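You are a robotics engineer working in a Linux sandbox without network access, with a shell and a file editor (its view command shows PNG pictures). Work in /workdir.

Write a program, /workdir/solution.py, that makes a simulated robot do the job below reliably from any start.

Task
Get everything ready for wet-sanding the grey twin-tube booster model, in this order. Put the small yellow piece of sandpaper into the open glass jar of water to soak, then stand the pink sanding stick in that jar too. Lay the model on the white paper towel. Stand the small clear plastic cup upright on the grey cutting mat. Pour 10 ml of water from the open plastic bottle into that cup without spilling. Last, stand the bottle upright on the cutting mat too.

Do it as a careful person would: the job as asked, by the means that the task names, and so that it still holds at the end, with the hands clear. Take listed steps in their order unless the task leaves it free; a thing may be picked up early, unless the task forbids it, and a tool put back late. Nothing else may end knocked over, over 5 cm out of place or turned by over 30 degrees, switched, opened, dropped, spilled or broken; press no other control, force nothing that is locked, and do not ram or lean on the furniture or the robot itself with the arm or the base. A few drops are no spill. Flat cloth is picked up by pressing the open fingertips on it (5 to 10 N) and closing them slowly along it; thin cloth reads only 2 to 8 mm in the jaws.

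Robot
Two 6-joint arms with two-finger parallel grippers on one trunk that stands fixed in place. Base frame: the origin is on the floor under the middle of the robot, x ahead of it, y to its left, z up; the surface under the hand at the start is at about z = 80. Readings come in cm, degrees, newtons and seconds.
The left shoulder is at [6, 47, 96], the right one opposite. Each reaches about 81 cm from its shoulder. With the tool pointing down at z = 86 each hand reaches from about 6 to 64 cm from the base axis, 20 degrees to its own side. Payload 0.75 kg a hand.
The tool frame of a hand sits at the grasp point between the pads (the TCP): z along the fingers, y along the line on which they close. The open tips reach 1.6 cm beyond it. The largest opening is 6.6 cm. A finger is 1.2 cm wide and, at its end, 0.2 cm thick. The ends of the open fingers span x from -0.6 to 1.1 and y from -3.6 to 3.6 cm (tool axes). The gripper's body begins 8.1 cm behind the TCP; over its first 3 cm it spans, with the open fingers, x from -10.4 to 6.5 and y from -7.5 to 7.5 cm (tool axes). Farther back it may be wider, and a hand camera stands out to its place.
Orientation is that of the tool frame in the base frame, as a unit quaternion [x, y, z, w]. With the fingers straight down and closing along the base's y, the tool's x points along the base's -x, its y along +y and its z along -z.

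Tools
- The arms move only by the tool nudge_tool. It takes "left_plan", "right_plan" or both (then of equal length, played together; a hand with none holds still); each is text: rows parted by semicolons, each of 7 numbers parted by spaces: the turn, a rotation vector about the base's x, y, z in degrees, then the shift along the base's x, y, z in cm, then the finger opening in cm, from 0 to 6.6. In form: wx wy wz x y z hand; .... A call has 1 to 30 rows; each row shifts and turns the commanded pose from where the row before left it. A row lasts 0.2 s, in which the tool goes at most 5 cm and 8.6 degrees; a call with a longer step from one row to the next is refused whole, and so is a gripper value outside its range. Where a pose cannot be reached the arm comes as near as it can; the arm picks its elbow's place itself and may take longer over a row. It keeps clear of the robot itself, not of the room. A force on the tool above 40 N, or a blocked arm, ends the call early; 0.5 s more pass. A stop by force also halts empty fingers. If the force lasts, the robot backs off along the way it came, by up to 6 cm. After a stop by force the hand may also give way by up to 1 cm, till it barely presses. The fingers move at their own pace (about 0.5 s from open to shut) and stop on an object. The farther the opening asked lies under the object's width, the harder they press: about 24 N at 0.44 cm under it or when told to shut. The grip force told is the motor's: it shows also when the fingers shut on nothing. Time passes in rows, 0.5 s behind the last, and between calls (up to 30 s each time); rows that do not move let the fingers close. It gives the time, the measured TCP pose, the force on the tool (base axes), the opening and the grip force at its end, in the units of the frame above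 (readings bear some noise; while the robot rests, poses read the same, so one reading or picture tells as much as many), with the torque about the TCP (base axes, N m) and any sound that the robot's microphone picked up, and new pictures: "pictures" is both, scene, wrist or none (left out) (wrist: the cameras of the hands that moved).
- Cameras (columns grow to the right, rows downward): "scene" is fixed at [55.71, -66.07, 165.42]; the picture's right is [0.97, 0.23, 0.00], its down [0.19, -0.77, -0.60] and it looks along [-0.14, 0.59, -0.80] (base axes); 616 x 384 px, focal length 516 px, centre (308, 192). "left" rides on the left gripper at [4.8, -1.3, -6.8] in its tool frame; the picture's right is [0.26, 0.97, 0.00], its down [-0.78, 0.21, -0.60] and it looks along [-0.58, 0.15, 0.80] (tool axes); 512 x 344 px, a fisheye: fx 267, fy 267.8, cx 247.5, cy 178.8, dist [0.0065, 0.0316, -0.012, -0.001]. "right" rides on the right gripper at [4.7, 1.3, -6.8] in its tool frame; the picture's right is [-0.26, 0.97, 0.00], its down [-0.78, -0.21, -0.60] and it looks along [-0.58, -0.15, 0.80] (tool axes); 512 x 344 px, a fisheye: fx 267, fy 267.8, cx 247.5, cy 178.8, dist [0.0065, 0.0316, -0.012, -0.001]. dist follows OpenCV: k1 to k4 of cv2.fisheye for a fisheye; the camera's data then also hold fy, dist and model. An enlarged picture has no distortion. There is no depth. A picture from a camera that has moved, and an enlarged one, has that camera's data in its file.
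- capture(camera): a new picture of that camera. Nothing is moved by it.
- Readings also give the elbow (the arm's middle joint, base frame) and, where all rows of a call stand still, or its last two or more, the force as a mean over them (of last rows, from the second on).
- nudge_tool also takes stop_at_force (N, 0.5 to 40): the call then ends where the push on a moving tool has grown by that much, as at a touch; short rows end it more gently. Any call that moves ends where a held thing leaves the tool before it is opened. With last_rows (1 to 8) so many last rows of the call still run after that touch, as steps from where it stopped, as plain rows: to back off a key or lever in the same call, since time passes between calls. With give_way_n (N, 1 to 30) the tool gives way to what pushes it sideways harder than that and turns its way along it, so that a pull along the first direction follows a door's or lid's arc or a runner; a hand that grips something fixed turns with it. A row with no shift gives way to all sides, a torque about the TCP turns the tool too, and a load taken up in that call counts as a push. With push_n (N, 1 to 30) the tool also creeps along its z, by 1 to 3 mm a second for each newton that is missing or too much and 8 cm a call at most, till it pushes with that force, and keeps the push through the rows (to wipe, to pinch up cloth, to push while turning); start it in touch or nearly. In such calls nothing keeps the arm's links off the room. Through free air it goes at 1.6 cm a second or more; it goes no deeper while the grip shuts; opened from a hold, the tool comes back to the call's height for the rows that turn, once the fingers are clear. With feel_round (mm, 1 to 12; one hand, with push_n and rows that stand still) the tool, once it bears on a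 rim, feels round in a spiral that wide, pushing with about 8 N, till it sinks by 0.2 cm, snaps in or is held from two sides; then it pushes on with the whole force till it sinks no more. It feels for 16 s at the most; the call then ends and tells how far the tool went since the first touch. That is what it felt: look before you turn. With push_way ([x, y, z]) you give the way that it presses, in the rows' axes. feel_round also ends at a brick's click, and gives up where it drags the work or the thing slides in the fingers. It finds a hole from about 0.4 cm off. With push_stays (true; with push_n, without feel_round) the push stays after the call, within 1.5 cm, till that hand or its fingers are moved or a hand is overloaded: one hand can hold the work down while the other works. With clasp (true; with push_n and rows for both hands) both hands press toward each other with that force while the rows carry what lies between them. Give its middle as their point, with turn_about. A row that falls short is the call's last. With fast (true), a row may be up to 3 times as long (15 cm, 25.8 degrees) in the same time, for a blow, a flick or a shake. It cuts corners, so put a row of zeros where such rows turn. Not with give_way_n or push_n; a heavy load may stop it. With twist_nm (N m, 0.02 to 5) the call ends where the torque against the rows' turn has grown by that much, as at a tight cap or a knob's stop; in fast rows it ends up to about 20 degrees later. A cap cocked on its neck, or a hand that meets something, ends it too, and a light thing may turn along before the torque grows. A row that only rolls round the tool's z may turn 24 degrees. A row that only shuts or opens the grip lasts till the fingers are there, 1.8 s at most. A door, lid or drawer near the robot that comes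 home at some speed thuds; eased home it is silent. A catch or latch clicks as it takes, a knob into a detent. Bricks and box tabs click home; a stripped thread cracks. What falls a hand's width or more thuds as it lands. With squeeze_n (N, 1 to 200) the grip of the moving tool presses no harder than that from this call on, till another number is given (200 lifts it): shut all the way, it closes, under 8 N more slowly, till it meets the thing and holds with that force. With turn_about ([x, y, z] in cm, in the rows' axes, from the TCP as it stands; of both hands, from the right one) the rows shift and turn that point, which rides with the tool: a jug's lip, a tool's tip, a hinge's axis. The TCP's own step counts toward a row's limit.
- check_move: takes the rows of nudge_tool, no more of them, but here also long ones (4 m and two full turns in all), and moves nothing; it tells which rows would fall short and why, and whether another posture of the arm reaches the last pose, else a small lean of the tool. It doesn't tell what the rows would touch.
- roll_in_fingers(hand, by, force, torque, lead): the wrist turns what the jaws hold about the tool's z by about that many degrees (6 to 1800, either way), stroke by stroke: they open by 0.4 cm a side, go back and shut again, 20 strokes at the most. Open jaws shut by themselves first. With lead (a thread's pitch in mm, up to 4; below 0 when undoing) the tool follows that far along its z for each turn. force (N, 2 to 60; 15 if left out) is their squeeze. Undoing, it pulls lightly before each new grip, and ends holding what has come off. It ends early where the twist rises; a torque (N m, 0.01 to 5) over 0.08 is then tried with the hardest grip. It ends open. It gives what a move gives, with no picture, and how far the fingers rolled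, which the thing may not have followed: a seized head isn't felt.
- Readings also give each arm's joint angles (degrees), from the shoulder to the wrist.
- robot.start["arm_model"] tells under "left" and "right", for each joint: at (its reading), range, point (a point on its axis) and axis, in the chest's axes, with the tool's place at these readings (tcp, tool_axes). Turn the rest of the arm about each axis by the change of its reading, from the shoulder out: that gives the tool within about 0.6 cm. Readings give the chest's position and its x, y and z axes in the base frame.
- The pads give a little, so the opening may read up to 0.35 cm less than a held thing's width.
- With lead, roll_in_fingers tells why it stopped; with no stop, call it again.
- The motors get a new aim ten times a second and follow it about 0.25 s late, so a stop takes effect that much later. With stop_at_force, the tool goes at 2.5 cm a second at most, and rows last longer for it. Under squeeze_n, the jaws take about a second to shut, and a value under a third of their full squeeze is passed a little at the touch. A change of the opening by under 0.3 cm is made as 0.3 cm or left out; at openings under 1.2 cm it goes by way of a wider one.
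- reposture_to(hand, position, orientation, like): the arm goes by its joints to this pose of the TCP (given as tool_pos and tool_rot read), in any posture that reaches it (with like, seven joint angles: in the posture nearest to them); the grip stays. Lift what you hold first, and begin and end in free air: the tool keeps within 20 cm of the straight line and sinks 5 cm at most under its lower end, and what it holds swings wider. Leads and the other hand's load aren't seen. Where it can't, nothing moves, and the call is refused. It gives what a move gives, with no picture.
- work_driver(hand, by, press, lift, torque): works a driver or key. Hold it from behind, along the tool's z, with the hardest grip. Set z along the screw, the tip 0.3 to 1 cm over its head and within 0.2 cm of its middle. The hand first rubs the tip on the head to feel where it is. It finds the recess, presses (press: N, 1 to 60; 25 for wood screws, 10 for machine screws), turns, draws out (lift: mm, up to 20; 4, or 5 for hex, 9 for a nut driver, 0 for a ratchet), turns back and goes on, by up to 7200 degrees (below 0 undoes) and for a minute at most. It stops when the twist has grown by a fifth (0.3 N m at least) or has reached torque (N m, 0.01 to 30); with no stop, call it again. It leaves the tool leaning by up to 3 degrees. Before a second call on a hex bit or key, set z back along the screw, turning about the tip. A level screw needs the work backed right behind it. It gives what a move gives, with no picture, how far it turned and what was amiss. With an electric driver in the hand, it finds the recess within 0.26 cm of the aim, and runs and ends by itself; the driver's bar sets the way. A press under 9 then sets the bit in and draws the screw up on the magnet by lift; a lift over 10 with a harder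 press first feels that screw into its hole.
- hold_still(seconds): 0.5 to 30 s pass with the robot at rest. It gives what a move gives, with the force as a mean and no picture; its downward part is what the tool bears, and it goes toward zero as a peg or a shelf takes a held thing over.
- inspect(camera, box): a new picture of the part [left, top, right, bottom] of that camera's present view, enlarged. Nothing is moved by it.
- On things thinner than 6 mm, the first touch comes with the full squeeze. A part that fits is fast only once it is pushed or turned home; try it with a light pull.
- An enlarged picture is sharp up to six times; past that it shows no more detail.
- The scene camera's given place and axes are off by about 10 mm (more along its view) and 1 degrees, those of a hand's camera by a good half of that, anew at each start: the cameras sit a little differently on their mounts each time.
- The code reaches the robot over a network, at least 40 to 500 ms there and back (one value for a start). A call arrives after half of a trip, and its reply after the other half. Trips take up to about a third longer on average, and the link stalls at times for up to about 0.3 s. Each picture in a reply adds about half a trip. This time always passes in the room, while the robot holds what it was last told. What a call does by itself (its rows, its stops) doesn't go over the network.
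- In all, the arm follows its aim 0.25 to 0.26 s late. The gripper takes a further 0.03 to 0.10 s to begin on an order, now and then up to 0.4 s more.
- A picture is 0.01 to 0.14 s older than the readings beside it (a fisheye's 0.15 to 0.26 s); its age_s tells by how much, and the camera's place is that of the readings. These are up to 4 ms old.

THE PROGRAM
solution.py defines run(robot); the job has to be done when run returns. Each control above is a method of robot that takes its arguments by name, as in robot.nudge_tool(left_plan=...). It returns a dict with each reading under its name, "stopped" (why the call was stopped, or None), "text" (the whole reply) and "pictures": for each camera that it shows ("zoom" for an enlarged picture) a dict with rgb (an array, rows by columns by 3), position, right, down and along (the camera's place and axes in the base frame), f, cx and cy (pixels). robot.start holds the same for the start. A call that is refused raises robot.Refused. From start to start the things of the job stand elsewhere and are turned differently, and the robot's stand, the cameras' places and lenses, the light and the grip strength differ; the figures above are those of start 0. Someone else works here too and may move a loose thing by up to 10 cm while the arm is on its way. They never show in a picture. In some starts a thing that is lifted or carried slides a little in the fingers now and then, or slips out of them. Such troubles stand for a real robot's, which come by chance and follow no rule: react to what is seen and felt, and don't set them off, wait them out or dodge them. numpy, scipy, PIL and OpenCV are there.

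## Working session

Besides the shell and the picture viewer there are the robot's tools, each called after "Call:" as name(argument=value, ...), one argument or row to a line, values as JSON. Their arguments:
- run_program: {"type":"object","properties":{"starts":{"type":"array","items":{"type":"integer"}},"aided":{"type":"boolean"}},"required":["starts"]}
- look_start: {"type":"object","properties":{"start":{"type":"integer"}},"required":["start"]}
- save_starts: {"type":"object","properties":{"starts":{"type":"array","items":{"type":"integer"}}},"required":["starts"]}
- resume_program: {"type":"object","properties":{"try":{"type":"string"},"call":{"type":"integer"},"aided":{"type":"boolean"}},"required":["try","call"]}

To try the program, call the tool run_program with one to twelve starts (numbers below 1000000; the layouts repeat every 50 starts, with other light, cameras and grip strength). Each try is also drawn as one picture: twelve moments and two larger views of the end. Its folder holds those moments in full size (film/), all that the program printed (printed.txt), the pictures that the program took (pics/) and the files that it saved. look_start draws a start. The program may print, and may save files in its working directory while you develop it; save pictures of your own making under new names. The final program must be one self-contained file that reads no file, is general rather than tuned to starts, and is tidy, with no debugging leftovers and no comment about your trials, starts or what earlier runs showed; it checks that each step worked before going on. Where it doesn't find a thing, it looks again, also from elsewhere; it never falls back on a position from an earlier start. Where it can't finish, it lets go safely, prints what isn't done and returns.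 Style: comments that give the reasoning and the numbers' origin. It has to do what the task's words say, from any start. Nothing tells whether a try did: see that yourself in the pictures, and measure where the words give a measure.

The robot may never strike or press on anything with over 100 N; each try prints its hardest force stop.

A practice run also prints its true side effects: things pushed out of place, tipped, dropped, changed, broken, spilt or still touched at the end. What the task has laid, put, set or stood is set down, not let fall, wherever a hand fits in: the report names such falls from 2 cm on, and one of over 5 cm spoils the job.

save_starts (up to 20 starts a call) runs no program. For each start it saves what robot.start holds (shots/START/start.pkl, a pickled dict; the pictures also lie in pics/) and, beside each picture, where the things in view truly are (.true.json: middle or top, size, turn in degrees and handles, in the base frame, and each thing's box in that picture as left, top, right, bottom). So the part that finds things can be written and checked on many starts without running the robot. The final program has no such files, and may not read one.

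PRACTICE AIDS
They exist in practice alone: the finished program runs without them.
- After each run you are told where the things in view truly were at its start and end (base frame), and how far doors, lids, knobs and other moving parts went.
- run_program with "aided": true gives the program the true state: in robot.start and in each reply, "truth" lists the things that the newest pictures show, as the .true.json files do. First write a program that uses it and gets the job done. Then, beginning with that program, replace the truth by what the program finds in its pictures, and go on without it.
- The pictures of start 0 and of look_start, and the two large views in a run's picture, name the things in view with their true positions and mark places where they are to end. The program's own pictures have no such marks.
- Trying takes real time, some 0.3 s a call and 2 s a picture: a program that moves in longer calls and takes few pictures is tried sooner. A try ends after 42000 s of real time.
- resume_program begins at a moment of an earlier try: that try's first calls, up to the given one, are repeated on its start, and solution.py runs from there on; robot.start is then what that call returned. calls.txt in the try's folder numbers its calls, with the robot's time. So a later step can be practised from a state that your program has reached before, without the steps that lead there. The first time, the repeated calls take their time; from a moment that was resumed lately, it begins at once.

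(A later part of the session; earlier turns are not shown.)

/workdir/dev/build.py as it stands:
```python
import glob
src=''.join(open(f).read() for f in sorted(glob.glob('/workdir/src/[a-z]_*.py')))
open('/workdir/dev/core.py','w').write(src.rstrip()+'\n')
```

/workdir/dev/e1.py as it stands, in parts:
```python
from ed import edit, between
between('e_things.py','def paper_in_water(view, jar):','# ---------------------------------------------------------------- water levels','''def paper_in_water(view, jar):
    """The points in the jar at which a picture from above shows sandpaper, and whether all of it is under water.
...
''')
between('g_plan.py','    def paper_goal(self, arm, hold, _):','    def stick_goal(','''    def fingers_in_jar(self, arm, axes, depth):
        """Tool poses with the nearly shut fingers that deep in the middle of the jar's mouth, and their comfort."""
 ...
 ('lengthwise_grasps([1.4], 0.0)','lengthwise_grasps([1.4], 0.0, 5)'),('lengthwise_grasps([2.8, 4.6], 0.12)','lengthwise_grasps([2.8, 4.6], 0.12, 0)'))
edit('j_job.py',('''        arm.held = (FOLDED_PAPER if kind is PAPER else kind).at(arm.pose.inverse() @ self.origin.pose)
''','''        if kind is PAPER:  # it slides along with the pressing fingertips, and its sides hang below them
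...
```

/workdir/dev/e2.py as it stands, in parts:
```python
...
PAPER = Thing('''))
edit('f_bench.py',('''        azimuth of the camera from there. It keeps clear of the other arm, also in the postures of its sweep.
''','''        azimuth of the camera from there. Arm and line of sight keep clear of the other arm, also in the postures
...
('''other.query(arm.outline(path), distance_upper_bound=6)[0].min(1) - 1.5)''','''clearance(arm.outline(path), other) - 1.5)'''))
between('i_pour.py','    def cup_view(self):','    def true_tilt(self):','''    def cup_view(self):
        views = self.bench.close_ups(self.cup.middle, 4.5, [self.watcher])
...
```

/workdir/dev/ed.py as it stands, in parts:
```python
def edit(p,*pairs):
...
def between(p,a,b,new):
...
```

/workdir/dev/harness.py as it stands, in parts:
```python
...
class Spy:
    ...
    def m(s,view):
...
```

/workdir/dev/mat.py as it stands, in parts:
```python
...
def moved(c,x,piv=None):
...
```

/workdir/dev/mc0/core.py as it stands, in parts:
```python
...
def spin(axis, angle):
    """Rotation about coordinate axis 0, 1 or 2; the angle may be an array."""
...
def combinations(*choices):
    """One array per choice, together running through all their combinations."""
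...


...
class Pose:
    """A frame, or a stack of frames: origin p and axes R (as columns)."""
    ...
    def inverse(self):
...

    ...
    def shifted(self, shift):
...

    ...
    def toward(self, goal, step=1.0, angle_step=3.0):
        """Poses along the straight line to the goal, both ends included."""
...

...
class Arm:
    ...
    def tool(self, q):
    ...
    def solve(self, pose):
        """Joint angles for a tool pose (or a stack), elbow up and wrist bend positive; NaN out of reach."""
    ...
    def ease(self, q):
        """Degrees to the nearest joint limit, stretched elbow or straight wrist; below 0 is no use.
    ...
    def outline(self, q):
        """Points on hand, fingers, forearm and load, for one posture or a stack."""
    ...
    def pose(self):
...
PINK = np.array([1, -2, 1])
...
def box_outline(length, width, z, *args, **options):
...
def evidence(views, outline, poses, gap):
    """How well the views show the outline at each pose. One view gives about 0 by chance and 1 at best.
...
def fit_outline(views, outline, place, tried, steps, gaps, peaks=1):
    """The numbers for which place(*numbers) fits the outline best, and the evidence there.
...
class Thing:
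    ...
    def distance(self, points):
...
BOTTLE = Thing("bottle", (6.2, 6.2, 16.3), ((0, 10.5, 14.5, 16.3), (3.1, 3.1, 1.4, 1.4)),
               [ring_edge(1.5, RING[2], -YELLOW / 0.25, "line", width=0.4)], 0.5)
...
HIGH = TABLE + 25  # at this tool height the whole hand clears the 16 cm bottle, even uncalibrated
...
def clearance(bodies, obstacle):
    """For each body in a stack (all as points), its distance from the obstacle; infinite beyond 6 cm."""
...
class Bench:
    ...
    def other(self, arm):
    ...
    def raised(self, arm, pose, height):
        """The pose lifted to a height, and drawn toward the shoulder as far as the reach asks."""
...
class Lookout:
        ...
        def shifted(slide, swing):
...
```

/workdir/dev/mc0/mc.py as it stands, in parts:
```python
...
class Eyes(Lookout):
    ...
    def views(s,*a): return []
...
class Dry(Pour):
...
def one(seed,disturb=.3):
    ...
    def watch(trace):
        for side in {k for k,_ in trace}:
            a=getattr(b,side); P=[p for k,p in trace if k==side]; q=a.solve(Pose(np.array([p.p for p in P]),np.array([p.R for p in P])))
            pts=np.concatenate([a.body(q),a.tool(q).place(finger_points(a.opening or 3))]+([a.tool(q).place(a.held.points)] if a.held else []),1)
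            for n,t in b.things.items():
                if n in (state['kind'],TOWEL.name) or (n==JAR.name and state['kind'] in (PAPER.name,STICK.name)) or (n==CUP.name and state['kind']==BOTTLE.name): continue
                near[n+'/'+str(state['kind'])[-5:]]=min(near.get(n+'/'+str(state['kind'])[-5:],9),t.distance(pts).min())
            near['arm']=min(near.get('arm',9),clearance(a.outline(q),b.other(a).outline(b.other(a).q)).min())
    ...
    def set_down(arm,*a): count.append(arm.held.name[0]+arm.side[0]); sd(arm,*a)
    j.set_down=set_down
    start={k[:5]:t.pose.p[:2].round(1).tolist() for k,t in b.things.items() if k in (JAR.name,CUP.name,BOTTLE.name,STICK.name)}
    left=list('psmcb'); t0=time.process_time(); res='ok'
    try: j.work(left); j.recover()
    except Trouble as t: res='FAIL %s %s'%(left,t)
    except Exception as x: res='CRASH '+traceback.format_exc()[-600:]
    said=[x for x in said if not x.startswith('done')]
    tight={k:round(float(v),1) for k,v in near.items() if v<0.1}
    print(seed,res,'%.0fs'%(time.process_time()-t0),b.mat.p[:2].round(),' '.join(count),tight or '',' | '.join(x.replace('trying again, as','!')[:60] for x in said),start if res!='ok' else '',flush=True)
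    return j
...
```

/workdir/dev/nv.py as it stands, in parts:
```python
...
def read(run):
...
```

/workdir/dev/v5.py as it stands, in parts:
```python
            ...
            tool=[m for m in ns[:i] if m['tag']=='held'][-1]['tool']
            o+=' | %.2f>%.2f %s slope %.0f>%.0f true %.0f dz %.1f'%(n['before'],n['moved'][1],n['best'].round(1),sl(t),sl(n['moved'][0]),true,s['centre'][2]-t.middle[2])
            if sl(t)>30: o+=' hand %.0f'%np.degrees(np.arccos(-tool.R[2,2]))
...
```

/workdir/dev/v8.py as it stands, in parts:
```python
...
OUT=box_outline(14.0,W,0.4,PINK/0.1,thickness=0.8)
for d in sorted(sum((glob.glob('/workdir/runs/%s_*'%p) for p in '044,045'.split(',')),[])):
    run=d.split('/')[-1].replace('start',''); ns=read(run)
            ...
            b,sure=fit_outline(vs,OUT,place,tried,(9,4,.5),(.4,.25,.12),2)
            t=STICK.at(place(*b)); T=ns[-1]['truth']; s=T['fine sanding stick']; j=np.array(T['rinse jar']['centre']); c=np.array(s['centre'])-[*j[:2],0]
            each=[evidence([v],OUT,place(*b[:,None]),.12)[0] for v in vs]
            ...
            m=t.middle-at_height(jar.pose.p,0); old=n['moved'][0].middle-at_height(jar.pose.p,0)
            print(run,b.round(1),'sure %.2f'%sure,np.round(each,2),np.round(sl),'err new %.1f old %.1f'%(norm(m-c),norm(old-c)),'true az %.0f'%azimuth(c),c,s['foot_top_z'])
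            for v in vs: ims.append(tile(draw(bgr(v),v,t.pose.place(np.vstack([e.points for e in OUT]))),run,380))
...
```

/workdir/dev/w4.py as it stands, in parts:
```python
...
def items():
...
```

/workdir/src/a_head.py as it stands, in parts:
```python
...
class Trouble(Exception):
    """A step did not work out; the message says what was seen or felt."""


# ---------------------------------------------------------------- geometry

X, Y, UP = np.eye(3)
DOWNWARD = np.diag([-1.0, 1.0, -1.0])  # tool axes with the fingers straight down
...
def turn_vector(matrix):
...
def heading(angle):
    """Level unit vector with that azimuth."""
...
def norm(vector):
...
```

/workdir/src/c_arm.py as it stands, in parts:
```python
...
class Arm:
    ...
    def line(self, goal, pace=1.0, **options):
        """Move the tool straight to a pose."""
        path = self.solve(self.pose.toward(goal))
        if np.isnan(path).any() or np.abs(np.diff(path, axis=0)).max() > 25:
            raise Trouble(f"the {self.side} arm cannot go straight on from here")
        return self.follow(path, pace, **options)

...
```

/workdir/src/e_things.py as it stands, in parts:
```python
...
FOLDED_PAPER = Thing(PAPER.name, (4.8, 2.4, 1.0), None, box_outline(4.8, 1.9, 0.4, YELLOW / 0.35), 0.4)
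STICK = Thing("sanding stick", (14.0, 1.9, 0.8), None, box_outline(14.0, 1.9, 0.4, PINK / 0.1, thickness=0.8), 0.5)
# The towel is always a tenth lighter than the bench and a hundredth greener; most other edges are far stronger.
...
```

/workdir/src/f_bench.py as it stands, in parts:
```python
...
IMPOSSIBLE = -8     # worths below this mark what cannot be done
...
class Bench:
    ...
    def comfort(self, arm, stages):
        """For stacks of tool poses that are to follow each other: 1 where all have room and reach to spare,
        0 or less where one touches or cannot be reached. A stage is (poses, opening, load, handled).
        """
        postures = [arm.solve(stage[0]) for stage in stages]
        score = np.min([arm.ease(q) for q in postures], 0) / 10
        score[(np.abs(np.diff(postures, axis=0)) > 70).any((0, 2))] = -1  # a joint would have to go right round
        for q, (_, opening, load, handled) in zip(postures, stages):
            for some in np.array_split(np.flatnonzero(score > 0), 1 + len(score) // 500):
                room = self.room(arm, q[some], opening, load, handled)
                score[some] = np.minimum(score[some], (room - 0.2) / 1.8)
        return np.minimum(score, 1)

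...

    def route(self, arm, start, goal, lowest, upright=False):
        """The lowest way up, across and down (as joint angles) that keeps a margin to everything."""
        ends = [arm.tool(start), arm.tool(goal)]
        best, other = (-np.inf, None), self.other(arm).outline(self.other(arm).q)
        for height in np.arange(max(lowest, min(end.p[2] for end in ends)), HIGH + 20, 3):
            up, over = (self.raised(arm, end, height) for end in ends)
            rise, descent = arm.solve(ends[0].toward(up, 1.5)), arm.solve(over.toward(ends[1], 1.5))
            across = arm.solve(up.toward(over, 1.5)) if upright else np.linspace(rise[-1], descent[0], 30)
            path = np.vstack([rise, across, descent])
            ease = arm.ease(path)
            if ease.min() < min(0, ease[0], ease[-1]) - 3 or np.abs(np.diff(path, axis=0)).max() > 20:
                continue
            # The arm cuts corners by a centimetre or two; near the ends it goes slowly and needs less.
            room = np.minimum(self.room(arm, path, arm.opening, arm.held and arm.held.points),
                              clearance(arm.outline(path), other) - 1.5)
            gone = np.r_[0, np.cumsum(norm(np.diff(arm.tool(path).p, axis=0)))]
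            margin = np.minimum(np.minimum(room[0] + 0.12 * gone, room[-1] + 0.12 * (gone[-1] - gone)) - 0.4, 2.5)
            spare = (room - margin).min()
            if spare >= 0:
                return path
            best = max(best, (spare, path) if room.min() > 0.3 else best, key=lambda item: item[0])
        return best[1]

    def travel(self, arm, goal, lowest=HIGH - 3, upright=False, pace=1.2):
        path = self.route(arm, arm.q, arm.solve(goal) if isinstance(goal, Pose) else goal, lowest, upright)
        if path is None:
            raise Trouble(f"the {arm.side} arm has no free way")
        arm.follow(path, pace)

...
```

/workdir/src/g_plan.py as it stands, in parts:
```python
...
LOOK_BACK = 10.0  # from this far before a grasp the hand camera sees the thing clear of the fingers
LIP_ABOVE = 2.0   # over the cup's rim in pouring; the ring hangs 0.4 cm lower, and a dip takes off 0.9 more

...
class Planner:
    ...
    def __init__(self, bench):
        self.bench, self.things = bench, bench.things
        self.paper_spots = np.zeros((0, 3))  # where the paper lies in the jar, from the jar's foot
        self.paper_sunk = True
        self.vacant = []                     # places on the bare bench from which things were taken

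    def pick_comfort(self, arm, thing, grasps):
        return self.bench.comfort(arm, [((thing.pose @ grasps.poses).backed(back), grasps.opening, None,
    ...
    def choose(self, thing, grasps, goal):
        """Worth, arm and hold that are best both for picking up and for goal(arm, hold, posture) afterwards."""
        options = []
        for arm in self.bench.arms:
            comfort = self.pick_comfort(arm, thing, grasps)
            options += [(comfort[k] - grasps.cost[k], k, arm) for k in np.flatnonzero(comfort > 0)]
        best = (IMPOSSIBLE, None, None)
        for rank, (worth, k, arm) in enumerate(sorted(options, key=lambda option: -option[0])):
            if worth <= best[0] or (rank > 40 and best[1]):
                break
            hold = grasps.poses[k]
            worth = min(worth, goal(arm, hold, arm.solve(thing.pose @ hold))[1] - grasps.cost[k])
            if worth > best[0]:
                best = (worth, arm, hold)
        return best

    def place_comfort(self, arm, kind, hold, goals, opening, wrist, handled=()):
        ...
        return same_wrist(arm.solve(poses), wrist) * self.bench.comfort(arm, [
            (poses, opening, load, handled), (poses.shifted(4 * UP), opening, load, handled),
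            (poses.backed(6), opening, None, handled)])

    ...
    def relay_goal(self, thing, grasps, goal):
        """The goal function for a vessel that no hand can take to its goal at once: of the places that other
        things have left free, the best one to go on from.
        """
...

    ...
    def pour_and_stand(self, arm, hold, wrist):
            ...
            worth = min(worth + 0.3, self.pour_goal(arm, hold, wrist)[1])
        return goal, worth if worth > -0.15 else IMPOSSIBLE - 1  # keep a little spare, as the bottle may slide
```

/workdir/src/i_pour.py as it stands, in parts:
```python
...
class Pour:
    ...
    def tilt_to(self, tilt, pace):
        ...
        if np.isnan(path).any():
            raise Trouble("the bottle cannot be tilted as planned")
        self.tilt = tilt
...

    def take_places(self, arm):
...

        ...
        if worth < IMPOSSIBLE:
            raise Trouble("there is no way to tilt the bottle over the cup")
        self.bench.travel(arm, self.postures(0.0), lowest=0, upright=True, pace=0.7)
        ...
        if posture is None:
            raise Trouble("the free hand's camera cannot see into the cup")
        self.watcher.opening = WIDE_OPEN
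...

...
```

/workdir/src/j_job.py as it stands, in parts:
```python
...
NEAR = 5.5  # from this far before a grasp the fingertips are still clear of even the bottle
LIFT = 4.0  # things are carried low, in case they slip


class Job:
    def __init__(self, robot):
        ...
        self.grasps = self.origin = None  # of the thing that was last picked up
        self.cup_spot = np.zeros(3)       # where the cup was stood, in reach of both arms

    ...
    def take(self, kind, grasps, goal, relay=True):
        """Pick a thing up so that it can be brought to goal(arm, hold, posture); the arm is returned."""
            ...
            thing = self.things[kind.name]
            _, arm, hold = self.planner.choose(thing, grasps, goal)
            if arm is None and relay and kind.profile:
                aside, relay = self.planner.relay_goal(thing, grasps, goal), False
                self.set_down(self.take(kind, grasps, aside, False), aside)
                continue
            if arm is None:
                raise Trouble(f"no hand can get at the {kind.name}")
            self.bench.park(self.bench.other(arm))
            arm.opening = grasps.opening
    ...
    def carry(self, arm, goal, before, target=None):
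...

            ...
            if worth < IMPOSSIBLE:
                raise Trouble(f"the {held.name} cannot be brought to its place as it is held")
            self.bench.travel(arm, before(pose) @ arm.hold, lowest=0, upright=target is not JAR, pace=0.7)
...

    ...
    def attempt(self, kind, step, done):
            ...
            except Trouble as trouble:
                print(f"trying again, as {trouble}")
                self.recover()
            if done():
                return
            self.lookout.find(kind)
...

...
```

```bash
cd /workdir/dev; export OMP_NUM_THREADS=1 OPENBLAS_NUM_THREADS=1; cat > mc1.py <<'E'
from mc import *
class Stop(Exception): pass
travel=Bench.travel
def tr(b,arm,goal,lowest=HIGH-3,upright=False,pace=1.2):
    try: travel(b,arm,goal,lowest,upright,pace)
    except Trouble:
        a=arm; gq=a.solve(goal) if isinstance(goal,Pose) else goal
        print(traceback.format_stack()[-3:-1]); print('held',a.held and a.held.name,'q',a.q,'goal',gq,'ease',a.ease(a.q),a.ease(gq),'upright',upright)
        print({k:t.pose.p for k,t in b.things.items()})
        ends=[a.tool(a.q),a.tool(gq)]; o=b.other(a); other=o.outline(o.q); print(ends[0].p,ends[1].p,'other',o.pose.p)
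        for height in np.arange(max(lowest,min(e.p[2] for e in ends)),HIGH+20,6):
            up,over=(b.raised(a,e,height) for e in ends)
            rise,descent=a.solve(ends[0].toward(up,1.5)),a.solve(over.toward(ends[1],1.5)); across=a.solve(up.toward(over,1.5)) if upright else np.linspace(rise[-1],descent[0],30)
            path=np.vstack([rise,across,descent]); e=a.ease(path); pp=np.nan_to_num(path)
            room=b.room(a,pp,a.opening,a.held and a.held.points); k=np.nanargmin(room); pts=a.outline(pp[k])
            print('%.0f'%height,up.p,over.p,'ease %.1f'%e.min(),e.argmin(),(len(rise),len(across),len(descent)),path[e.argmin()].round(),'jump %.0f'%np.nanmax(np.abs(np.diff(path,axis=0))),'room %.1f'%room.min(),k,{nm:round(float(t.distance(pts).min()),1) for nm,t in b.things.items() if t.distance(pts).min()<2},'arm %.1f'%clearance(a.outline(pp),other).min())
        raise KeyboardInterrupt
Bench.travel=tr
for s in eval(sys.argv[1]):
    try: one(s)
    except KeyboardInterrupt: pass
E
python3 mc1.py "[8,135]"
```

```text
['  File "/workdir/dev/core.py", line 1793, in take\n    if self.approach(arm, kind, hold, trusting):\n', '  File "/workdir/dev/core.py", line 1746, in approach\n    self.bench.travel(arm, pose, height)\n']
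held None q [  41.66   28.96   87.13  103.47   39.28 -116.76] goal [  42.18   42.68   90.42  121.04   45.7  -140.24] ease 18.01997592963368 11.15834081414301 upright False
{'jar': array([ 44.67, -13.46,  80.  ]), 'bottle': array([45.07, 12.9 , 80.  ]), 'paper towel': array([ 40.77, -36.98,  80.  ]), 'sanding stick': array([ 45.04, -12.14,  86.74]), 'model': array([ 40.75, -36.72,  80.1 ]), 'cup': array([53.88, -8.18, 80.2 ])}
[ 44.04   3.31 102.02] [43.6   3.6  89.36] other [ 18.  33. 116.]
89 [ 44.04   3.31 102.02] [43.6   3.6  89.36] ease 11.2 31 (2, 30, 2) [  42.   43.   90.  121.   46. -140.] jump 1 room -0.1 23 {'sanding stick': -0.1} arm inf
95 [ 44.04   3.31 102.02] [43.6   3.6  95.36] ease 11.2 37 (2, 30, 6) [  42.   43.   90.  121.   46. -140.] jump 2 room -0.1 34 {'sanding stick': -0.1} arm inf
101 [ 44.04   3.31 102.02] [ 43.6    3.6  101.36] ease 11.2 41 (2, 30, 10) [  42.   43.   90.  121.   46. -140.] jump 3 room 0.1 39 {'sanding stick': 0.1} arm inf
107 [ 44.04   3.31 107.36] [ 43.6    3.6  107.36] ease 11.2 48 (5, 30, 14) [  42.   43.   90.  121.   46. -140.] jump 4 room 0.1 46 {'sanding stick': 0.1} arm inf
113 [ 44.04   3.31 113.36] [ 43.6    3.6  113.36] ease 11.2 56 (9, 30, 18) [  42.   43.   90.  121.   46. -140.] jump 4 room 0.0 54 {'sanding stick': 0.0} arm inf
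119 [ 44.04   3.31 119.36] [ 43.6    3.6  119.36] ease 11.2 64 (13, 30, 22) [  42.   43.   90.  121.   46. -140.] jump 4 room 0.0 62 {'sanding stick': 0.0} arm inf
['  File "/workdir/dev/core.py", line 1855, in set_down\n    pose = self.carry(arm, goal, lambda pose: pose.shifted(LIFT * UP), target)\n', '  File "/workdir/dev/core.py", line 1835, in carry\n    self.bench.travel(arm, before(pose) @ arm.hold, lowest=0, upright=target is not JAR, pace=0.7)\n']
held model q [ 37.66  56.1   38.48   6.02  66.28 -17.8 ] goal [ 27.13  13.51 114.54 -20.82  61.88 125.12] ease 1.256121828265524 22.437587852828997 upright True
{'jar': array([ 44.1 , -16.73,  80.  ]), 'cup': array([46.26,  7.61, 80.  ]), 'bottle': array([40.93, 20.99, 80.  ]), 'paper towel': array([ 41., -37.,  80.]), 'sanding stick': array([ 45.28, -16.01,  86.74])}
[56.03 -5.96 86.62] [ 38.83 -37.22  86.51] other [ 18.  33. 116.]
87 [56.03 -5.96 86.62] [ 38.83 -37.22  86.51] ease 1.3 0 (2, 48, 2) [ 38.  56.  38.   6.  66. -18.] jump 6 room -2.7 30 {'jar': -2.7, 'sanding stick': -0.1} arm inf
93 [54.49 -7.23 92.51] [ 38.83 -37.22  92.51] ease 1.3 0 (6, 48, 6) [ 38.  56.  38.   6.  66. -18.] jump 5 room -0.4 11 {'sanding stick': -0.4} arm inf
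99 [52.94 -8.5  98.51] [ 38.83 -37.22  98.51] ease 1.3 0 (10, 48, 10) [ 38.  56.  38.   6.  66. -18.] jump 4 room -0.1 2 {'jar': 0.8, 'sanding stick': -0.1} arm inf
105 [ 51.39  -9.77 104.51] [ 38.83 -37.22 104.51] ease 1.3 0 (14, 48, 14) [ 38.  56.  38.   6.  66. -18.] jump 4 room -0.3 5 {'sanding stick': -0.3} arm inf
111 [ 48.3  -12.3  110.51] [ 38.83 -37.22 110.51] ease 1.3 0 (19, 48, 18) [ 38.  56.  38.   6.  66. -18.] jump 3 room -0.3 4 {'sanding stick': -0.3} arm inf
117 [ 43.66 -16.11 116.51] [ 38.83 -37.22 116.51] ease 1.3 0 (24, 48, 22) [ 38.  56.  38.   6.  66. -18.] jump 4 room -0.3 3 {'jar': 0.7, 'sanding stick': -0.3} arm inf
123 [ 39.02 -19.91 122.51] [ 12.   -45.21 122.51] ease -10.3 77 (30, 48, 32) [ 57. -38.  91. -19. 142. 130.] jump 4 room -0.3 3 {'jar': 0.5, 'sanding stick': -0.3} arm inf
```

```bash
cd /workdir/dev; export OMP_NUM_THREADS=1 OPENBLAS_NUM_THREADS=1; pkill -f mc.py; cat > v9.py <<'E'
from nv import *
W=float(sys.argv[1]); OUT=box_outline(14.0,W,0.4,PINK/0.1,thickness=0.8)
for d in sorted(sum((glob.glob('/workdir/runs/%s_*'%p) for p in '044,045'.split(',')),[])):
    run=d.split('/')[-1].replace('start',''); ns=read(run); o=''
    for i,n in enumerate(ns):
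        if n['tag']=='gauge' and n['name']=='sanding stick':
            s=n['truth']['fine sanding stick']; t=n['thing']; ext=s['foot_top_z'][1]-s['foot_top_z'][0]
            a=np.arange(0,86,.2); true=a[np.abs(14*np.sin(np.radians(a))+.8*np.cos(np.radians(a))-ext).argmin()]
            sl=lambda P:np.degrees(np.arcsin(abs(P.R[2,0])))
            tool=[m for m in ns[:i] if m['tag']=='held'][-1]['tool']; H=tool.inverse()@t.pose; vs=views(n)
            L=H.R[:,0]
            def place(slide,swing): return tool@Pose(np.zeros(3),spin(1,swing))@H.shifted(np.multiply.outer(slide,L))
            tried=combinations(np.arange(-4,4.1,.5),np.arange(-28,29,2)).T
            b,sure=fit_outline(vs,OUT,place,tried,(1,5),(.4,.25,.12),2)
            bef=evidence(vs,OUT,place(np.zeros(1),np.zeros(1)),.12)[0]
            o+=' | %.2f>%.2f e%+3.0f>%+3.0f %s'%(bef,sure,sl(t.pose)-true,sl(place(*b))-true,b.round(1))
    print(run,o)
E
(python3 v9.py 1.6 > a.txt & python3 v9.py 1.72 > b.txt; wait); cat a.txt; echo; cat b.txt
```

```text
044_101  | 0.45>0.79 e +0> +1 [0.3 0.8] | 0.82>0.95 e +1> -1 [-0.1 -1.2]
044_102  | 0.75>0.76 e -0> -0 [-0.1  0. ] | 0.52>0.66 e -1> -5 [-0.3 -3.9] | 0.58>0.62 e-11>-11 [0.1 0.1] | 0.24>0.57 e-18>-27 [ 3.3 -9. ]
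044_104  | 0.50>0.57 e -0> +1 [-0.2  1.2] | 0.46>0.51 e -0> +0 [-0.2 -0.6]
044_105  | 0.57>0.59 e +0> +0 [-0.2  0. ] | 0.61>0.67 e +0> -0 [ 0.  -0.8]
044_108  | 0.43>0.60 e -0> +2 [-0.1  2. ] | 0.42>0.48 e +2> +1 [-0.1 -1.6]
044_113  | 0.71>0.82 e +0> +0 [0.2 0. ] | 0.66>0.68 e +0> +1 [0.1 0.4]
044_117  | 0.43>0.57 e +0> +3 [-0.1  3.1] | 0.36>0.54 e -2> +1 [0.1 2.7]
044_119  | 0.41>0.61 e +0> +0 [-0.2 -0.8] | 0.28>0.63 e -2> +1 [-0.3 -2.4]
044_127  | 0.73>0.78 e +0> +0 [-0.1 -0.1] | 0.68>0.78 e -0> -1 [-0.2 -0.4]
044_129  | 0.80>0.81 e -0> -0 [ 0.1 -0.4] | 0.62>0.62 e -1> -1 [0. 0.]
044_132  | 0.64>0.73 e +0> +1 [0.2 0.8] | 0.42>0.58 e -0> +6 [3.4 5.8]
044_133  | 0.82>0.84 e +0> +0 [-0.   0.4] | 0.97>1.01 e -0> -1 [-0.  -0.8]
045_151  | 0.84>0.87 e +0> +0 [0.1 0. ] | 1.00>1.01 e -0> -0 [ 0.  -0.4]
045_155  | 0.56>0.61 e +0> +0 [-0.1 -0.4] | 0.86>0.87 e -0> -1 [-0.1 -0.4]
045_156  | 0.71>0.75 e -0> -0 [ 0.  -0.5] | 0.89>0.91 e -0> -1 [ 0.  -0.4]
045_159  | 0.58>0.74 e -0> -0 [-0.2 -0. ] | 0.72>0.82 e +0> +1 [-0.1  0.8]
045_161  | 0.64>0.65 e -0> -0 [0.1 0.4] | 0.76>0.81 e -0> -0 [0.1 0. ]
045_163  | 0.87>0.89 e +0> -0 [ 0.1 -0.5] | 0.75>0.75 e -0> +0 [-0.1  0.3]
045_164  | 0.55>0.66 e -0> +1 [-0.1 -2. ] | 0.61>0.73 e -0> -2 [ 0.1 -1.5]
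045_172  | 0.82>0.83 e +0> +0 [0.1 0.4] | 0.71>0.80 e -0> -2 [-0.1 -1.2]
045_174  | 0.73>0.74 e -0> -0 [0.1 0. ] | 0.74>0.74 e +1> +1 [-0.  -0.1]
045_179  | 0.70>0.73 e -0> +0 [0.1 0.4] | 0.80>0.80 e +1> +1 [-0.   0.4]
045_180  | 0.62>0.64 e +0> +1 [-0.  -0.8] | 0.60>0.64 e +0> +1 [-0.1 -0.4]
045_181  | 0.69>0.69 e -0> -0 [-0.1  0. ] | 0.55>0.66 e -1> +1 [0.1 2. ]

044_101  | 0.46>0.81 e +0> +1 [0.3 0.8] | 0.79>0.92 e +1> -1 [-0.1 -1.2]
044_102  | 0.74>0.75 e -0> -0 [-0.1  0. ] | 0.48>0.65 e -1>-12 [ -0.4 -10.8] | 0.57>0.61 e-11>-11 [0.1 0. ] | 0.22>0.53 e-18> -1 [ 5.6 17. ]
044_104  | 0.46>0.55 e -0> +1 [-0.2  1.2] | 0.45>0.52 e -0> -1 [-0.1  0.5]
044_105  | 0.56>0.58 e +0> +0 [-0.2  0. ] | 0.62>0.66 e +0> -0 [ 0.  -0.8]
044_108  | 0.43>0.60 e -0> +2 [-0.1  2. ] | 0.42>0.49 e +2> +1 [-0.1 -1.6]
044_113  | 0.71>0.81 e +0> +0 [0.2 0. ] | 0.62>0.65 e +0> +1 [0.1 0.4]
044_117  | 0.45>0.59 e +0> +3 [0.  2.7] | 0.35>0.54 e -2> +1 [0.1 2.7]
044_119  | 0.43>0.61 e +0> +0 [-0.2 -0.8] | 0.30>0.62 e -2> +1 [-0.3 -2.4]
044_127  | 0.72>0.74 e +0> +0 [-0.1 -0.1] | 0.63>0.72 e -0> -1 [-0.2 -0.8]
044_129  | 0.78>0.79 e -0> -0 [0.1 0. ] | 0.60>0.60 e -1> -1 [0. 0.]
044_132  | 0.65>0.73 e +0> +1 [0.2 0.8] | 0.39>0.57 e -0> +6 [3.4 5.8]
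044_133  | 0.80>0.82 e +0> +1 [-0.   0.8] | 0.98>1.01 e -0> -1 [-0.  -0.8]
045_151  | 0.84>0.86 e +0> +1 [0.1 0.4] | 0.99>1.00 e -0> -0 [ 0.  -0.4]
045_155  | 0.56>0.62 e +0> +0 [-0.1 -0.4] | 0.85>0.85 e -0> -0 [-0.1  0. ]
045_156  | 0.73>0.78 e -0> +0 [ 0.  -0.8] | 0.87>0.90 e -0> -1 [ 0.  -0.4]
045_159  | 0.53>0.73 e -0> +0 [-0.2  0.3] | 0.71>0.81 e +0> +1 [-0.1  0.8]
045_161  | 0.64>0.66 e -0> -0 [0.  0.4] | 0.73>0.77 e -0> -0 [0.1 0. ]
045_163  | 0.85>0.87 e +0> -0 [ 0.1 -0.5] | 0.71>0.71 e -0> +0 [-0.1  0.3]
045_164  | 0.54>0.61 e -0> +1 [-0.1 -1.7] | 0.59>0.71 e -0> -2 [ 0.1 -1.5]
045_172  | 0.81>0.81 e +0> +0 [0.  0.3] | 0.70>0.79 e -0> -2 [-0.1 -1.2]
045_174  | 0.72>0.74 e -0> -0 [0.1 0. ] | 0.73>0.73 e +1> +1 [0. 0.]
045_179  | 0.68>0.71 e -0> +0 [0.1 0.4] | 0.80>0.81 e +1> +1 [-0.  0.]
045_180  | 0.59>0.60 e +0> +0 [ 0.  -0.4] | 0.55>0.59 e +0> +1 [-0.1 -0.8]
045_181  | 0.66>0.67 e -0> -0 [-0.1  0. ] | 0.52>0.66 e -1> +1 [0.1 2. ]
```

```bash
cd /workdir/dev; export OMP_NUM_THREADS=1 OPENBLAS_NUM_THREADS=1; cat > v9.py <<'E'
from nv import *
W=float(sys.argv[1]); name='sanding stick' if W else 'bottle'; OUT=box_outline(14.0,W,0.4,PINK/0.1,thickness=0.8) if W else BOTTLE.outline
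for d in sorted(sum((glob.glob('/workdir/runs/%s_*'%p) for p in '044,045'.split(',')),[])):
    run=d.split('/')[-1].replace('start',''); ns=read(run); o=''
    for i,n in enumerate(ns):
        if n['tag']=='gauge' and n['name']==name:
            t=n['thing']; tool=[m for m in ns[:i] if m['tag']=='held'][-1]['tool']; H=tool.inverse()@t.pose; vs=views(n)
            L=H.R[:,0 if W else 2]; pivot=H.p*(not W)
            def place(slide,swing): return tool@Pose(pivot,spin(1,swing))@H.shifted(np.multiply.outer(slide,L)-pivot)
            tried=combinations(np.arange(-7,7.1,.5),np.arange(-28,29,2)).T
            b,sure=fit_outline(vs,OUT,place,tried,(1,5),(.4,.25,.12),2)
            b0,near=fit_outline(vs,OUT,place,(0,0),(1,5),(.12,.12))
            o+=' | %.2f>%.2f %s'%(near,sure,b.round(1) if sure>1.05*near else '')+('***' if sure>max(.5,1.2*near) else '')
            if not W and n['moved'][1]>max(.5,1.15*n['before']): o+=' old%s'%n['best'].round(1)
    print(run,o)
E
(python3 v9.py 1.7 > a.txt & python3 v9.py 0 > b.txt; wait); cat a.txt; echo; cat b.txt
```

```text
044_101  | 0.81>0.80  | 0.93>0.93 
044_102  | 0.76>0.76  | 0.66>0.66  | 0.61>0.61  | 0.28>0.63 [ 7.5 26.3]***
044_104  | 0.55>0.55  | 0.52>0.52 
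044_105  | 0.58>0.58  | 0.66>0.66 
044_108  | 0.60>0.60  | 0.49>0.49 
044_113  | 0.81>0.81  | 0.65>0.65 
044_117  | 0.59>0.59  | 0.54>0.54 
044_119  | 0.61>0.61  | 0.62>0.62 
044_127  | 0.75>0.75  | 0.74>0.73 
044_129  | 0.80>0.80  | 0.61>0.61 
044_132  | 0.73>0.73  | 0.56>0.57 
044_133  | 0.82>0.83  | 1.01>1.01 
045_151  | 0.86>0.86  | 1.00>1.00 
045_155  | 0.62>0.62  | 0.86>0.86 
045_156  | 0.78>0.78  | 0.90>0.90 
045_159  | 0.74>0.74  | 0.82>0.82 
045_161  | 0.66>0.66  | 0.78>0.78 
045_163  | 0.88>0.88  | 0.72>0.72 
045_164  | 0.63>0.62  | 0.71>0.71 
045_172  | 0.82>0.82  | 0.79>0.79 
045_174  | 0.74>0.74  | 0.73>0.73 
045_179  | 0.71>0.71  | 0.81>0.81 
045_180  | 0.61>0.61  | 0.60>0.60 
045_181  | 0.68>0.68  | 0.67>0.67 

044_101  | 1.28>1.29  old[0.1 0.4] | 1.25>1.26  | 0.14>1.07 [-0.2 -3.6]*** old[-0.2 -3.6] | 1.22>1.22  old[0.2 0.4] | 1.33>1.33  | 1.26>1.26  | 0.05>0.88 [-3.6 -6.4]*** old[-3.6 -6.4] | 0.79>0.80  | 1.04>1.03  old[ 0.  -1.2] | 1.28>1.28  | 1.14>1.13  old[-0.2 -1.2]
044_102  | 0.80>0.80  | 0.79>0.79  | 0.82>0.82 
044_104  | 0.90>0.90  old[-0.2 -0.8] | 0.68>0.68  | 0.67>0.69  old[1.  4.1] | 0.84>0.83  old[-0.4 -1.9]
044_105  | 0.88>0.88  | 1.09>1.09  | 0.92>0.92  old[ 0. -2.]
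044_108  | 0.85>0.85  | 0.45>0.45  | 0.89>0.89  old[-0.2 -4. ]
044_113  | 0.70>0.70  old[0.1 0.4] | 1.11>1.11  old[ 0.  -0.8] | 0.83>0.83 
044_117  | 0.92>0.93  | 1.02>1.02  | 1.07>1.07 
044_119  | 0.88>0.88  old[-0.4 -1.2] | 1.27>1.27  old[0.6 2.4] | 1.15>1.15 
044_127  | 0.82>0.81  old[ 0.2 -0.7] | 0.63>0.63  old[0.7 3.2] | 0.68>0.78 [-0.6 -3.5] old[-0.6 -3.5]
044_129  | 0.92>0.93  old[0.1 0. ] | 1.28>1.28  | 1.00>1.00 
044_132  | 0.82>0.84  old[0.1 0.5] | 1.03>1.03  old[-0.1  0.8] | 0.85>0.85 
044_133  | 0.76>0.76  old[-0.1 -1.2] | 0.83>0.83  old[0.2 2.3] | 0.81>0.81  old[-0.2 -2.8]
045_151  | 1.12>1.13  old[0.1 0.4] | 1.12>1.12  | 0.97>0.97 
045_155  | 0.79>0.79  | 1.05>1.05  | 0.92>0.92 
045_156  | 0.86>0.86  | 1.10>1.09  | 0.92>0.91 
045_159  | 0.97>0.97  | 1.13>1.13  | 0.92>0.92  old[ 0.1 -1.2]
045_161  | 1.08>1.08  | 1.11>1.11  | 1.08>1.08 
045_163  | 0.95>0.96  old[0.2 0.5] | 1.03>1.03  | 0.97>0.97  | 0.92>0.92  old[0.1 0.8] | 0.90>0.90  | 0.89>0.89  old[0.1 0.5] | 0.88>0.88  | 0.98>0.98  old[0.2 0.4] | 0.96>0.96 
045_164  | 0.86>0.86  old[-0.1  0.8] | 0.89>0.89  | 0.87>0.88  old[-0.2 -1.5]
045_172  | 0.88>0.89  old[0.1 0.4] | 0.96>0.96  | 1.00>1.00  old[ 0.1 -0.4]
045_174  | 1.01>1.01  | 1.34>1.34  | 0.98>0.98  old[-0.1 -0.8]
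045_179 
045_180  | 1.08>1.08  old[-0.2  0. ] | 1.10>1.10  | 1.06>1.07  old[-0.1 -1.4]
045_181  | 0.93>0.93  | 1.12>1.12  | 0.80>0.80 
```

```bash
cd /workdir/dev; export OMP_NUM_THREADS=1 OPENBLAS_NUM_THREADS=1; python3 - <<'E'
from ed import edit, between
edit('a_head.py',('''    """A step did not work out; the message says what was seen or felt."""
''','''    """A step did not work out; the message says what was seen or felt."""


class Blocked(Trouble):
    """There is no room or reach to go on as planned."""
'''))
edit('c_arm.py',('raise Trouble(f"the {self.side} arm cannot go straight on from here")','raise Blocked(f"the {self.side} arm cannot go straight on from here")'))
edit('e_things.py',('box_outline(14.0, 1.9, 0.4, PINK / 0.1, thickness=0.8), 0.5)','box_outline(14.0, 1.75, 0.4, PINK / 0.1, thickness=0.8), 0.5)'))
edit('f_bench.py',('''        score = np.min([arm.ease(q) for q in postures], 0) / 10
''','''        ease = np.min([arm.ease(q) for q in postures], 0)
        # A thing never sits in the fingers quite as planned: once it is held, 4 degrees of the margin may be used.
        score = np.maximum(ease / 10, (ease + 4) / 50) if arm.held else ease / 10
'''),('raise Trouble(f"the {arm.side} arm has no free way")','raise Blocked(f"the {arm.side} arm has no free way")'))
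between('f_bench.py','    def route(','    def travel(','''    def spare(self, arm, path):
        """By how much a path of joint angles keeps more than its margin to everything; -inf if it is no way."""
        ease, other = arm.ease(path), self.other(arm)
        if ease.min() < min(0, ease[0], ease[-1]) - 3 or np.abs(np.diff(path, axis=0)).max() > 20:
            return -np.inf
        # The arm cuts corners by a centimetre or two; near the ends it goes slowly and needs less.
        room = np.minimum(self.room(arm, path, arm.opening, arm.held and arm.held.points),
                          clearance(arm.outline(path), other.outline(other.q)) - 1.5)
        gone = np.r_[0, np.cumsum(norm(np.diff(arm.tool(path).p, axis=0)))]
        margin = np.minimum(np.minimum(room[0] + 0.12 * gone, room[-1] + 0.12 * (gone[-1] - gone)) - 0.4, 2.5)
        return (room - margin).min() if (room > np.minimum(margin, 0.3)).all() else -np.inf

    def route(self, arm, start, goal, lowest, upright=False):
        """The lowest way up, across and down (as joint angles) that keeps a margin to everything; or None.

        Where something overhangs one of its ends, as the leaning stick may, it takes a step aside there.
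        """
        def ascent(end, aside, height):
            via = end.shifted(aside)
            top = self.raised(arm, via, height)
            return top, np.vstack([arm.solve(end.toward(via, 1.5)), arm.solve(via.toward(top, 1.5))])

        ends, best = [arm.tool(start), arm.tool(goal)], (-np.inf, None)
        steps = 6 * heading(np.arange(0, 360, 45)) + 2 * UP
        for asides in [(0, 0)] + [pair for step in steps for pair in ((step, 0), (0, step))]:
            for height in np.arange(max(lowest, min(end.p[2] for end in ends)), HIGH + 20, 3):
                (up, rise), (over, descent) = (ascent(end, aside, height) for end, aside in zip(ends, asides))
                across = arm.solve(up.toward(over, 1.5)) if upright else np.linspace(rise[-1], descent[-1], 30)
                path = np.vstack([rise, across, descent[::-1]])
                best = max(best, (self.spare(arm, path), path), key=lambda item: item[0])
                if best[0] >= 0:
                    break
            if best[0] > -0.7:
                break
        return best[1]

''')
edit('g_plan.py',('''LIP_ABOVE = 2.0 ''','''LIFT = 4.0        # things are carried low, in case they slip
TIGHT = -0.25     # a plan that is worth less than this has hardly any room or reach to spare
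LIP_ABOVE = 2.0 '''),
('''        self.vacant = []                     # places on the bare bench from which things were taken
''','''        self.vacant = []                     # places on the bare bench from which things were taken
        self.dead_ends = []                  # arms and tool poses of grasps that led nowhere
'''),
('''            comfort = self.pick_comfort(arm, thing, grasps)
''','''            comfort, poses = self.pick_comfort(arm, thing, grasps), thing.pose @ grasps.poses
            for tried in (pose for who, pose in self.dead_ends if who is arm):
                comfort[(norm(poses.p - tried.p) < 2) & (norm(turn_vector(poses.R @ tried.R.T)) < 18)] = 0
'''),
('(rank > 40 and best[1])','(rank > 40 and best[0] > TIGHT)'),
('(poses.shifted(4 * UP), opening, load, handled)','(poses.shifted(LIFT * UP), opening, load, handled)'),
('''        return goal, worth if worth > -0.15 else IMPOSSIBLE - 1  # keep a little spare, as the bottle may slide''','''        return goal, worth'''),
('''a vessel that no hand can take to its goal at once: of the places''','''a vessel that no hand can well take to its goal at once: of the places'''))
edit('i_pour.py',('raise Trouble("the bottle cannot be tilted as planned")','raise Blocked("the bottle cannot be tilted as planned")'),
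('raise Trouble("there is no way to tilt','raise Blocked("there is no way to tilt'),('raise Trouble("the free hand\'s camera cannot','raise Blocked("the free hand\'s camera cannot'))
edit('j_job.py',('''LIFT = 4.0  # things are carried low, in case they slip
''',''),
('''        self.cup_spot = np.zeros(3)  ''','''        self.plan = None                  # the arm and the tool pose of the last grasp that was set out for
        self.cup_spot = np.zeros(3)  '''),
('''            _, arm, hold = self.planner.choose(thing, grasps, goal)
            if arm is None and relay and kind.profile:
                aside, relay = self.planner.relay_goal(thing, grasps, goal), False
                self.set_down(self.take(kind, grasps, aside, False), aside)
                continue
            if arm is None:
                raise Trouble(f"no hand can get at the {kind.name}")
''','''            worth, arm, hold = self.planner.choose(thing, grasps, goal)
            if relay and kind.profile and worth < TIGHT:
                aside, relay = self.planner.relay_goal(thing, grasps, goal), False
                if self.planner.choose(thing, grasps, aside)[0] > worth + 0.2:
                    self.set_down(self.take(kind, grasps, aside, False), aside)
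                    continue
            if arm is None:
                raise Trouble(f"no hand can get at the {kind.name}")
            self.plan = arm, thing.pose @ hold
'''),
('raise Trouble(f"the {held.name} cannot be brought','raise Blocked(f"the {held.name} cannot be brought'),
('''                print(f"trying again, as {trouble}")
''','''                print(f"trying again, as {trouble}")
                if isinstance(trouble, Blocked) and self.plan:
                    self.planner.dead_ends.append(self.plan)
'''))
E
python3 build.py; (timeout 570 python3 mc.py "[8,135,141,13,2,12,19,29,31,4,14,27]" > a.txt 2>&1 & timeout 570 python3 mc.py "range(144,175)" > b.txt 2>&1; wait); cat a.txt b.txt
```

```text
8 ok 18s [ 67. -15.] mr cr br   
135 ok 15s [ 67. -15.] mr cl bl {'sanding stick/model': 0.0} (moved model to [54. -5.]) 
141 ok 12s [ 72. -20.] mr cr br {'sanding stick/ottle': -0.0}  
13 ok 6s [ 72. -20.] mr cr bl   
2 ok 11s [ 67. -15.] mr cr br   
12 ok 10s [ 67. -15.] mr cr bl   
19 ok 11s [ 67. -15.] mr cr br   
29 ok 7s [ 72. -20.] mr cr bl   
31 ok 6s [ 72. -20.] mr cr bl   
4 ok 10s [ 67. -20.] mr cr bl   
14 ok 9s [ 67. -15.] mr cl bl   
27 ok 11s [ 67. -15.] mr cr br   
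144 ok 15s [ 67. -15.] mr cl bl  (moved cup to [45. 20.]) 
145 ok 15s [ 67. -15.] mr cl bl   
146 ok 16s [ 67. -10.] mr cl bl   
147 ok 10s [ 67. -15.] mr cl bl   
148 ok 15s [ 67. -15.] mr cl bl   
149 ok 8s [ 67. -15.] mr cl bl   
150 ok 11s [ 67. -15.] mr cr bl   
151 ok 10s [ 67. -10.] mr cl bl  (moved sanding stick to [29.  4.]) 
152 ok 9s [ 67. -20.] mr cr br   
153 ok 13s [ 67. -15.] mr cl bl  (moved sandpaper to [ 30. -13.]) 
154 ok 10s [ 67. -15.] mr cl bl   
155 ok 8s [ 67. -20.] mr cl bl   
156 ok 6s [ 72. -20.] mr cr bl   
157 ok 10s [ 67. -20.] mr cr bl   
158 ok 10s [ 67. -15.] mr cr bl   
159 ok 13s [ 67. -10.] mr cl bl   
160 ok 12s [ 67. -15.] mr cl bl   
161 ok 12s [ 72. -20.] mr cl cr bl  (moved cup to [52. 13.]) 
162 ok 12s [ 67. -15.] mr cl bl  (moved cup to [39.  5.]) 
163 ok 11s [ 67. -15.] mr cl bl   
164 ok 13s [ 67. -15.] mr cl bl   
165 ok 11s [ 67. -15.] mr cl bl  (moved sandpaper to [ 39. -13.]) 
166 ok 10s [ 67. -15.] mr cl bl   
167 ok 28s [ 72. -20.] mr cr br   
168 ok 5s [ 72. -20.] mr cl br   
169 ok 9s [ 72. -20.] mr cr br br br  ! the bottle cannot be brought to its place as it is held 
170 ok 10s [ 67. -15.] mr cl bl   
171 ok 15s [ 67. -15.] mr cl bl  (moved jar to [ 40. -17.]) 
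172 ok 8s [ 67. -20.] mr cr bl   
173 ok 33s [ 72. -20.] mr cr br bl   
174 ok 11s [ 67. -15.] mr cl bl   
```

```bash
cd /workdir/dev; export OMP_NUM_THREADS=1 OPENBLAS_NUM_THREADS=1; python3 - <<'E'
s=open('mc.py').read()
s=s.replace("near[n+'/'+str(state['kind'])[-5:]]=min(near.get(n+'/'+str(state['kind'])[-5:],9),t.distance(pts).min())",
"d=t.distance(pts).min()\n                if d<0.15:\n                    f=[f for f in traceback.extract_stack() if f.filename.endswith('core.py') and f.name not in ('send','follow','line','travel','settle','grip','rest','park')][-1]; k='%s/%s %s:%d'%(n[-5:],str(state['kind'])[-5:],f.name,f.lineno); near[k]=min(near.get(k,9),d)")
s=s.replace("if v<0.1}","if v<0.15}")
open('mc.py','w').write(s)
E
(timeout 570 python3 mc.py "[135,141]+list(range(175,215))" > a.txt 2>&1 & timeout 570 python3 mc.py "range(215,260)" > b.txt 2>&1; wait); cat > odd.sh <<'E'
cat "$@" | grep -v "^[0-9]* ok [0-9]*s \[[^]]*\] m. c. b.  *\((moved[^)]*)\)* *$"; cat "$@" | wc -l
E
sh odd.sh a.txt b.txt
```

```text
135 ok 16s [ 67. -15.] mr cl bl {'stick/model approach:1768': 0.0, 'stick/model approach:1771': 0.0} (moved model to [54. -5.]) 
141 ok 13s [ 72. -20.] mr cr br {'stick/ottle set_down:1882': 0.1, 'stick/ottle set_down:1883': -0.0, 'stick/ottle let_go:1878': 0.0}  
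193 FAIL ['c', 'b'] 4 tries with the cup failed 17s [ 72. -20.] mr  (moved jar to [ 48. -11.]) | ! no hand can get at the cup | ! no hand can get at the cup | ! no hand can get at the cup | ! no hand can get at the cup {'sandi': [28.6, 1.6], 'jar': [42.7, -11.9], 'cup': [52.1, 0.8], 'bottl': [47.0, 7.2]}
199 ok 10s [ 67. -15.] mr cr bl {'jar/cup let_go:1878': 0.0} (moved sanding stick to [27.  0.]) 
208 ok 16s [ 72. -20.] mr cl cr br  (moved sandpaper to [ 32. -29.]) 
213 ok 7s [ 67. -20.] mr cr bl {'stick/cup let_go:1878': 0.1}  
216 ok 11s [ 72. -20.] mr cr br {'stick/ottle approach:1768': -0.2, 'stick/ottle approach:1771': -0.2, 'stick/ottle close_on:1783': -0.1}  
228 ok 9s [ 67. -20.] mr cr bl {'jar/cup close_on:1791': 0.1}  
245 ok 14s [ 72. -20.] mr cl cr br  (moved cup to [57. 11.]) 
250 ok 63s [ 72. -20.] mr cl br bl {'stick/cup set_down:1882': -0.0, 'stick/cup set_down:1883': 0.1}  
84
```

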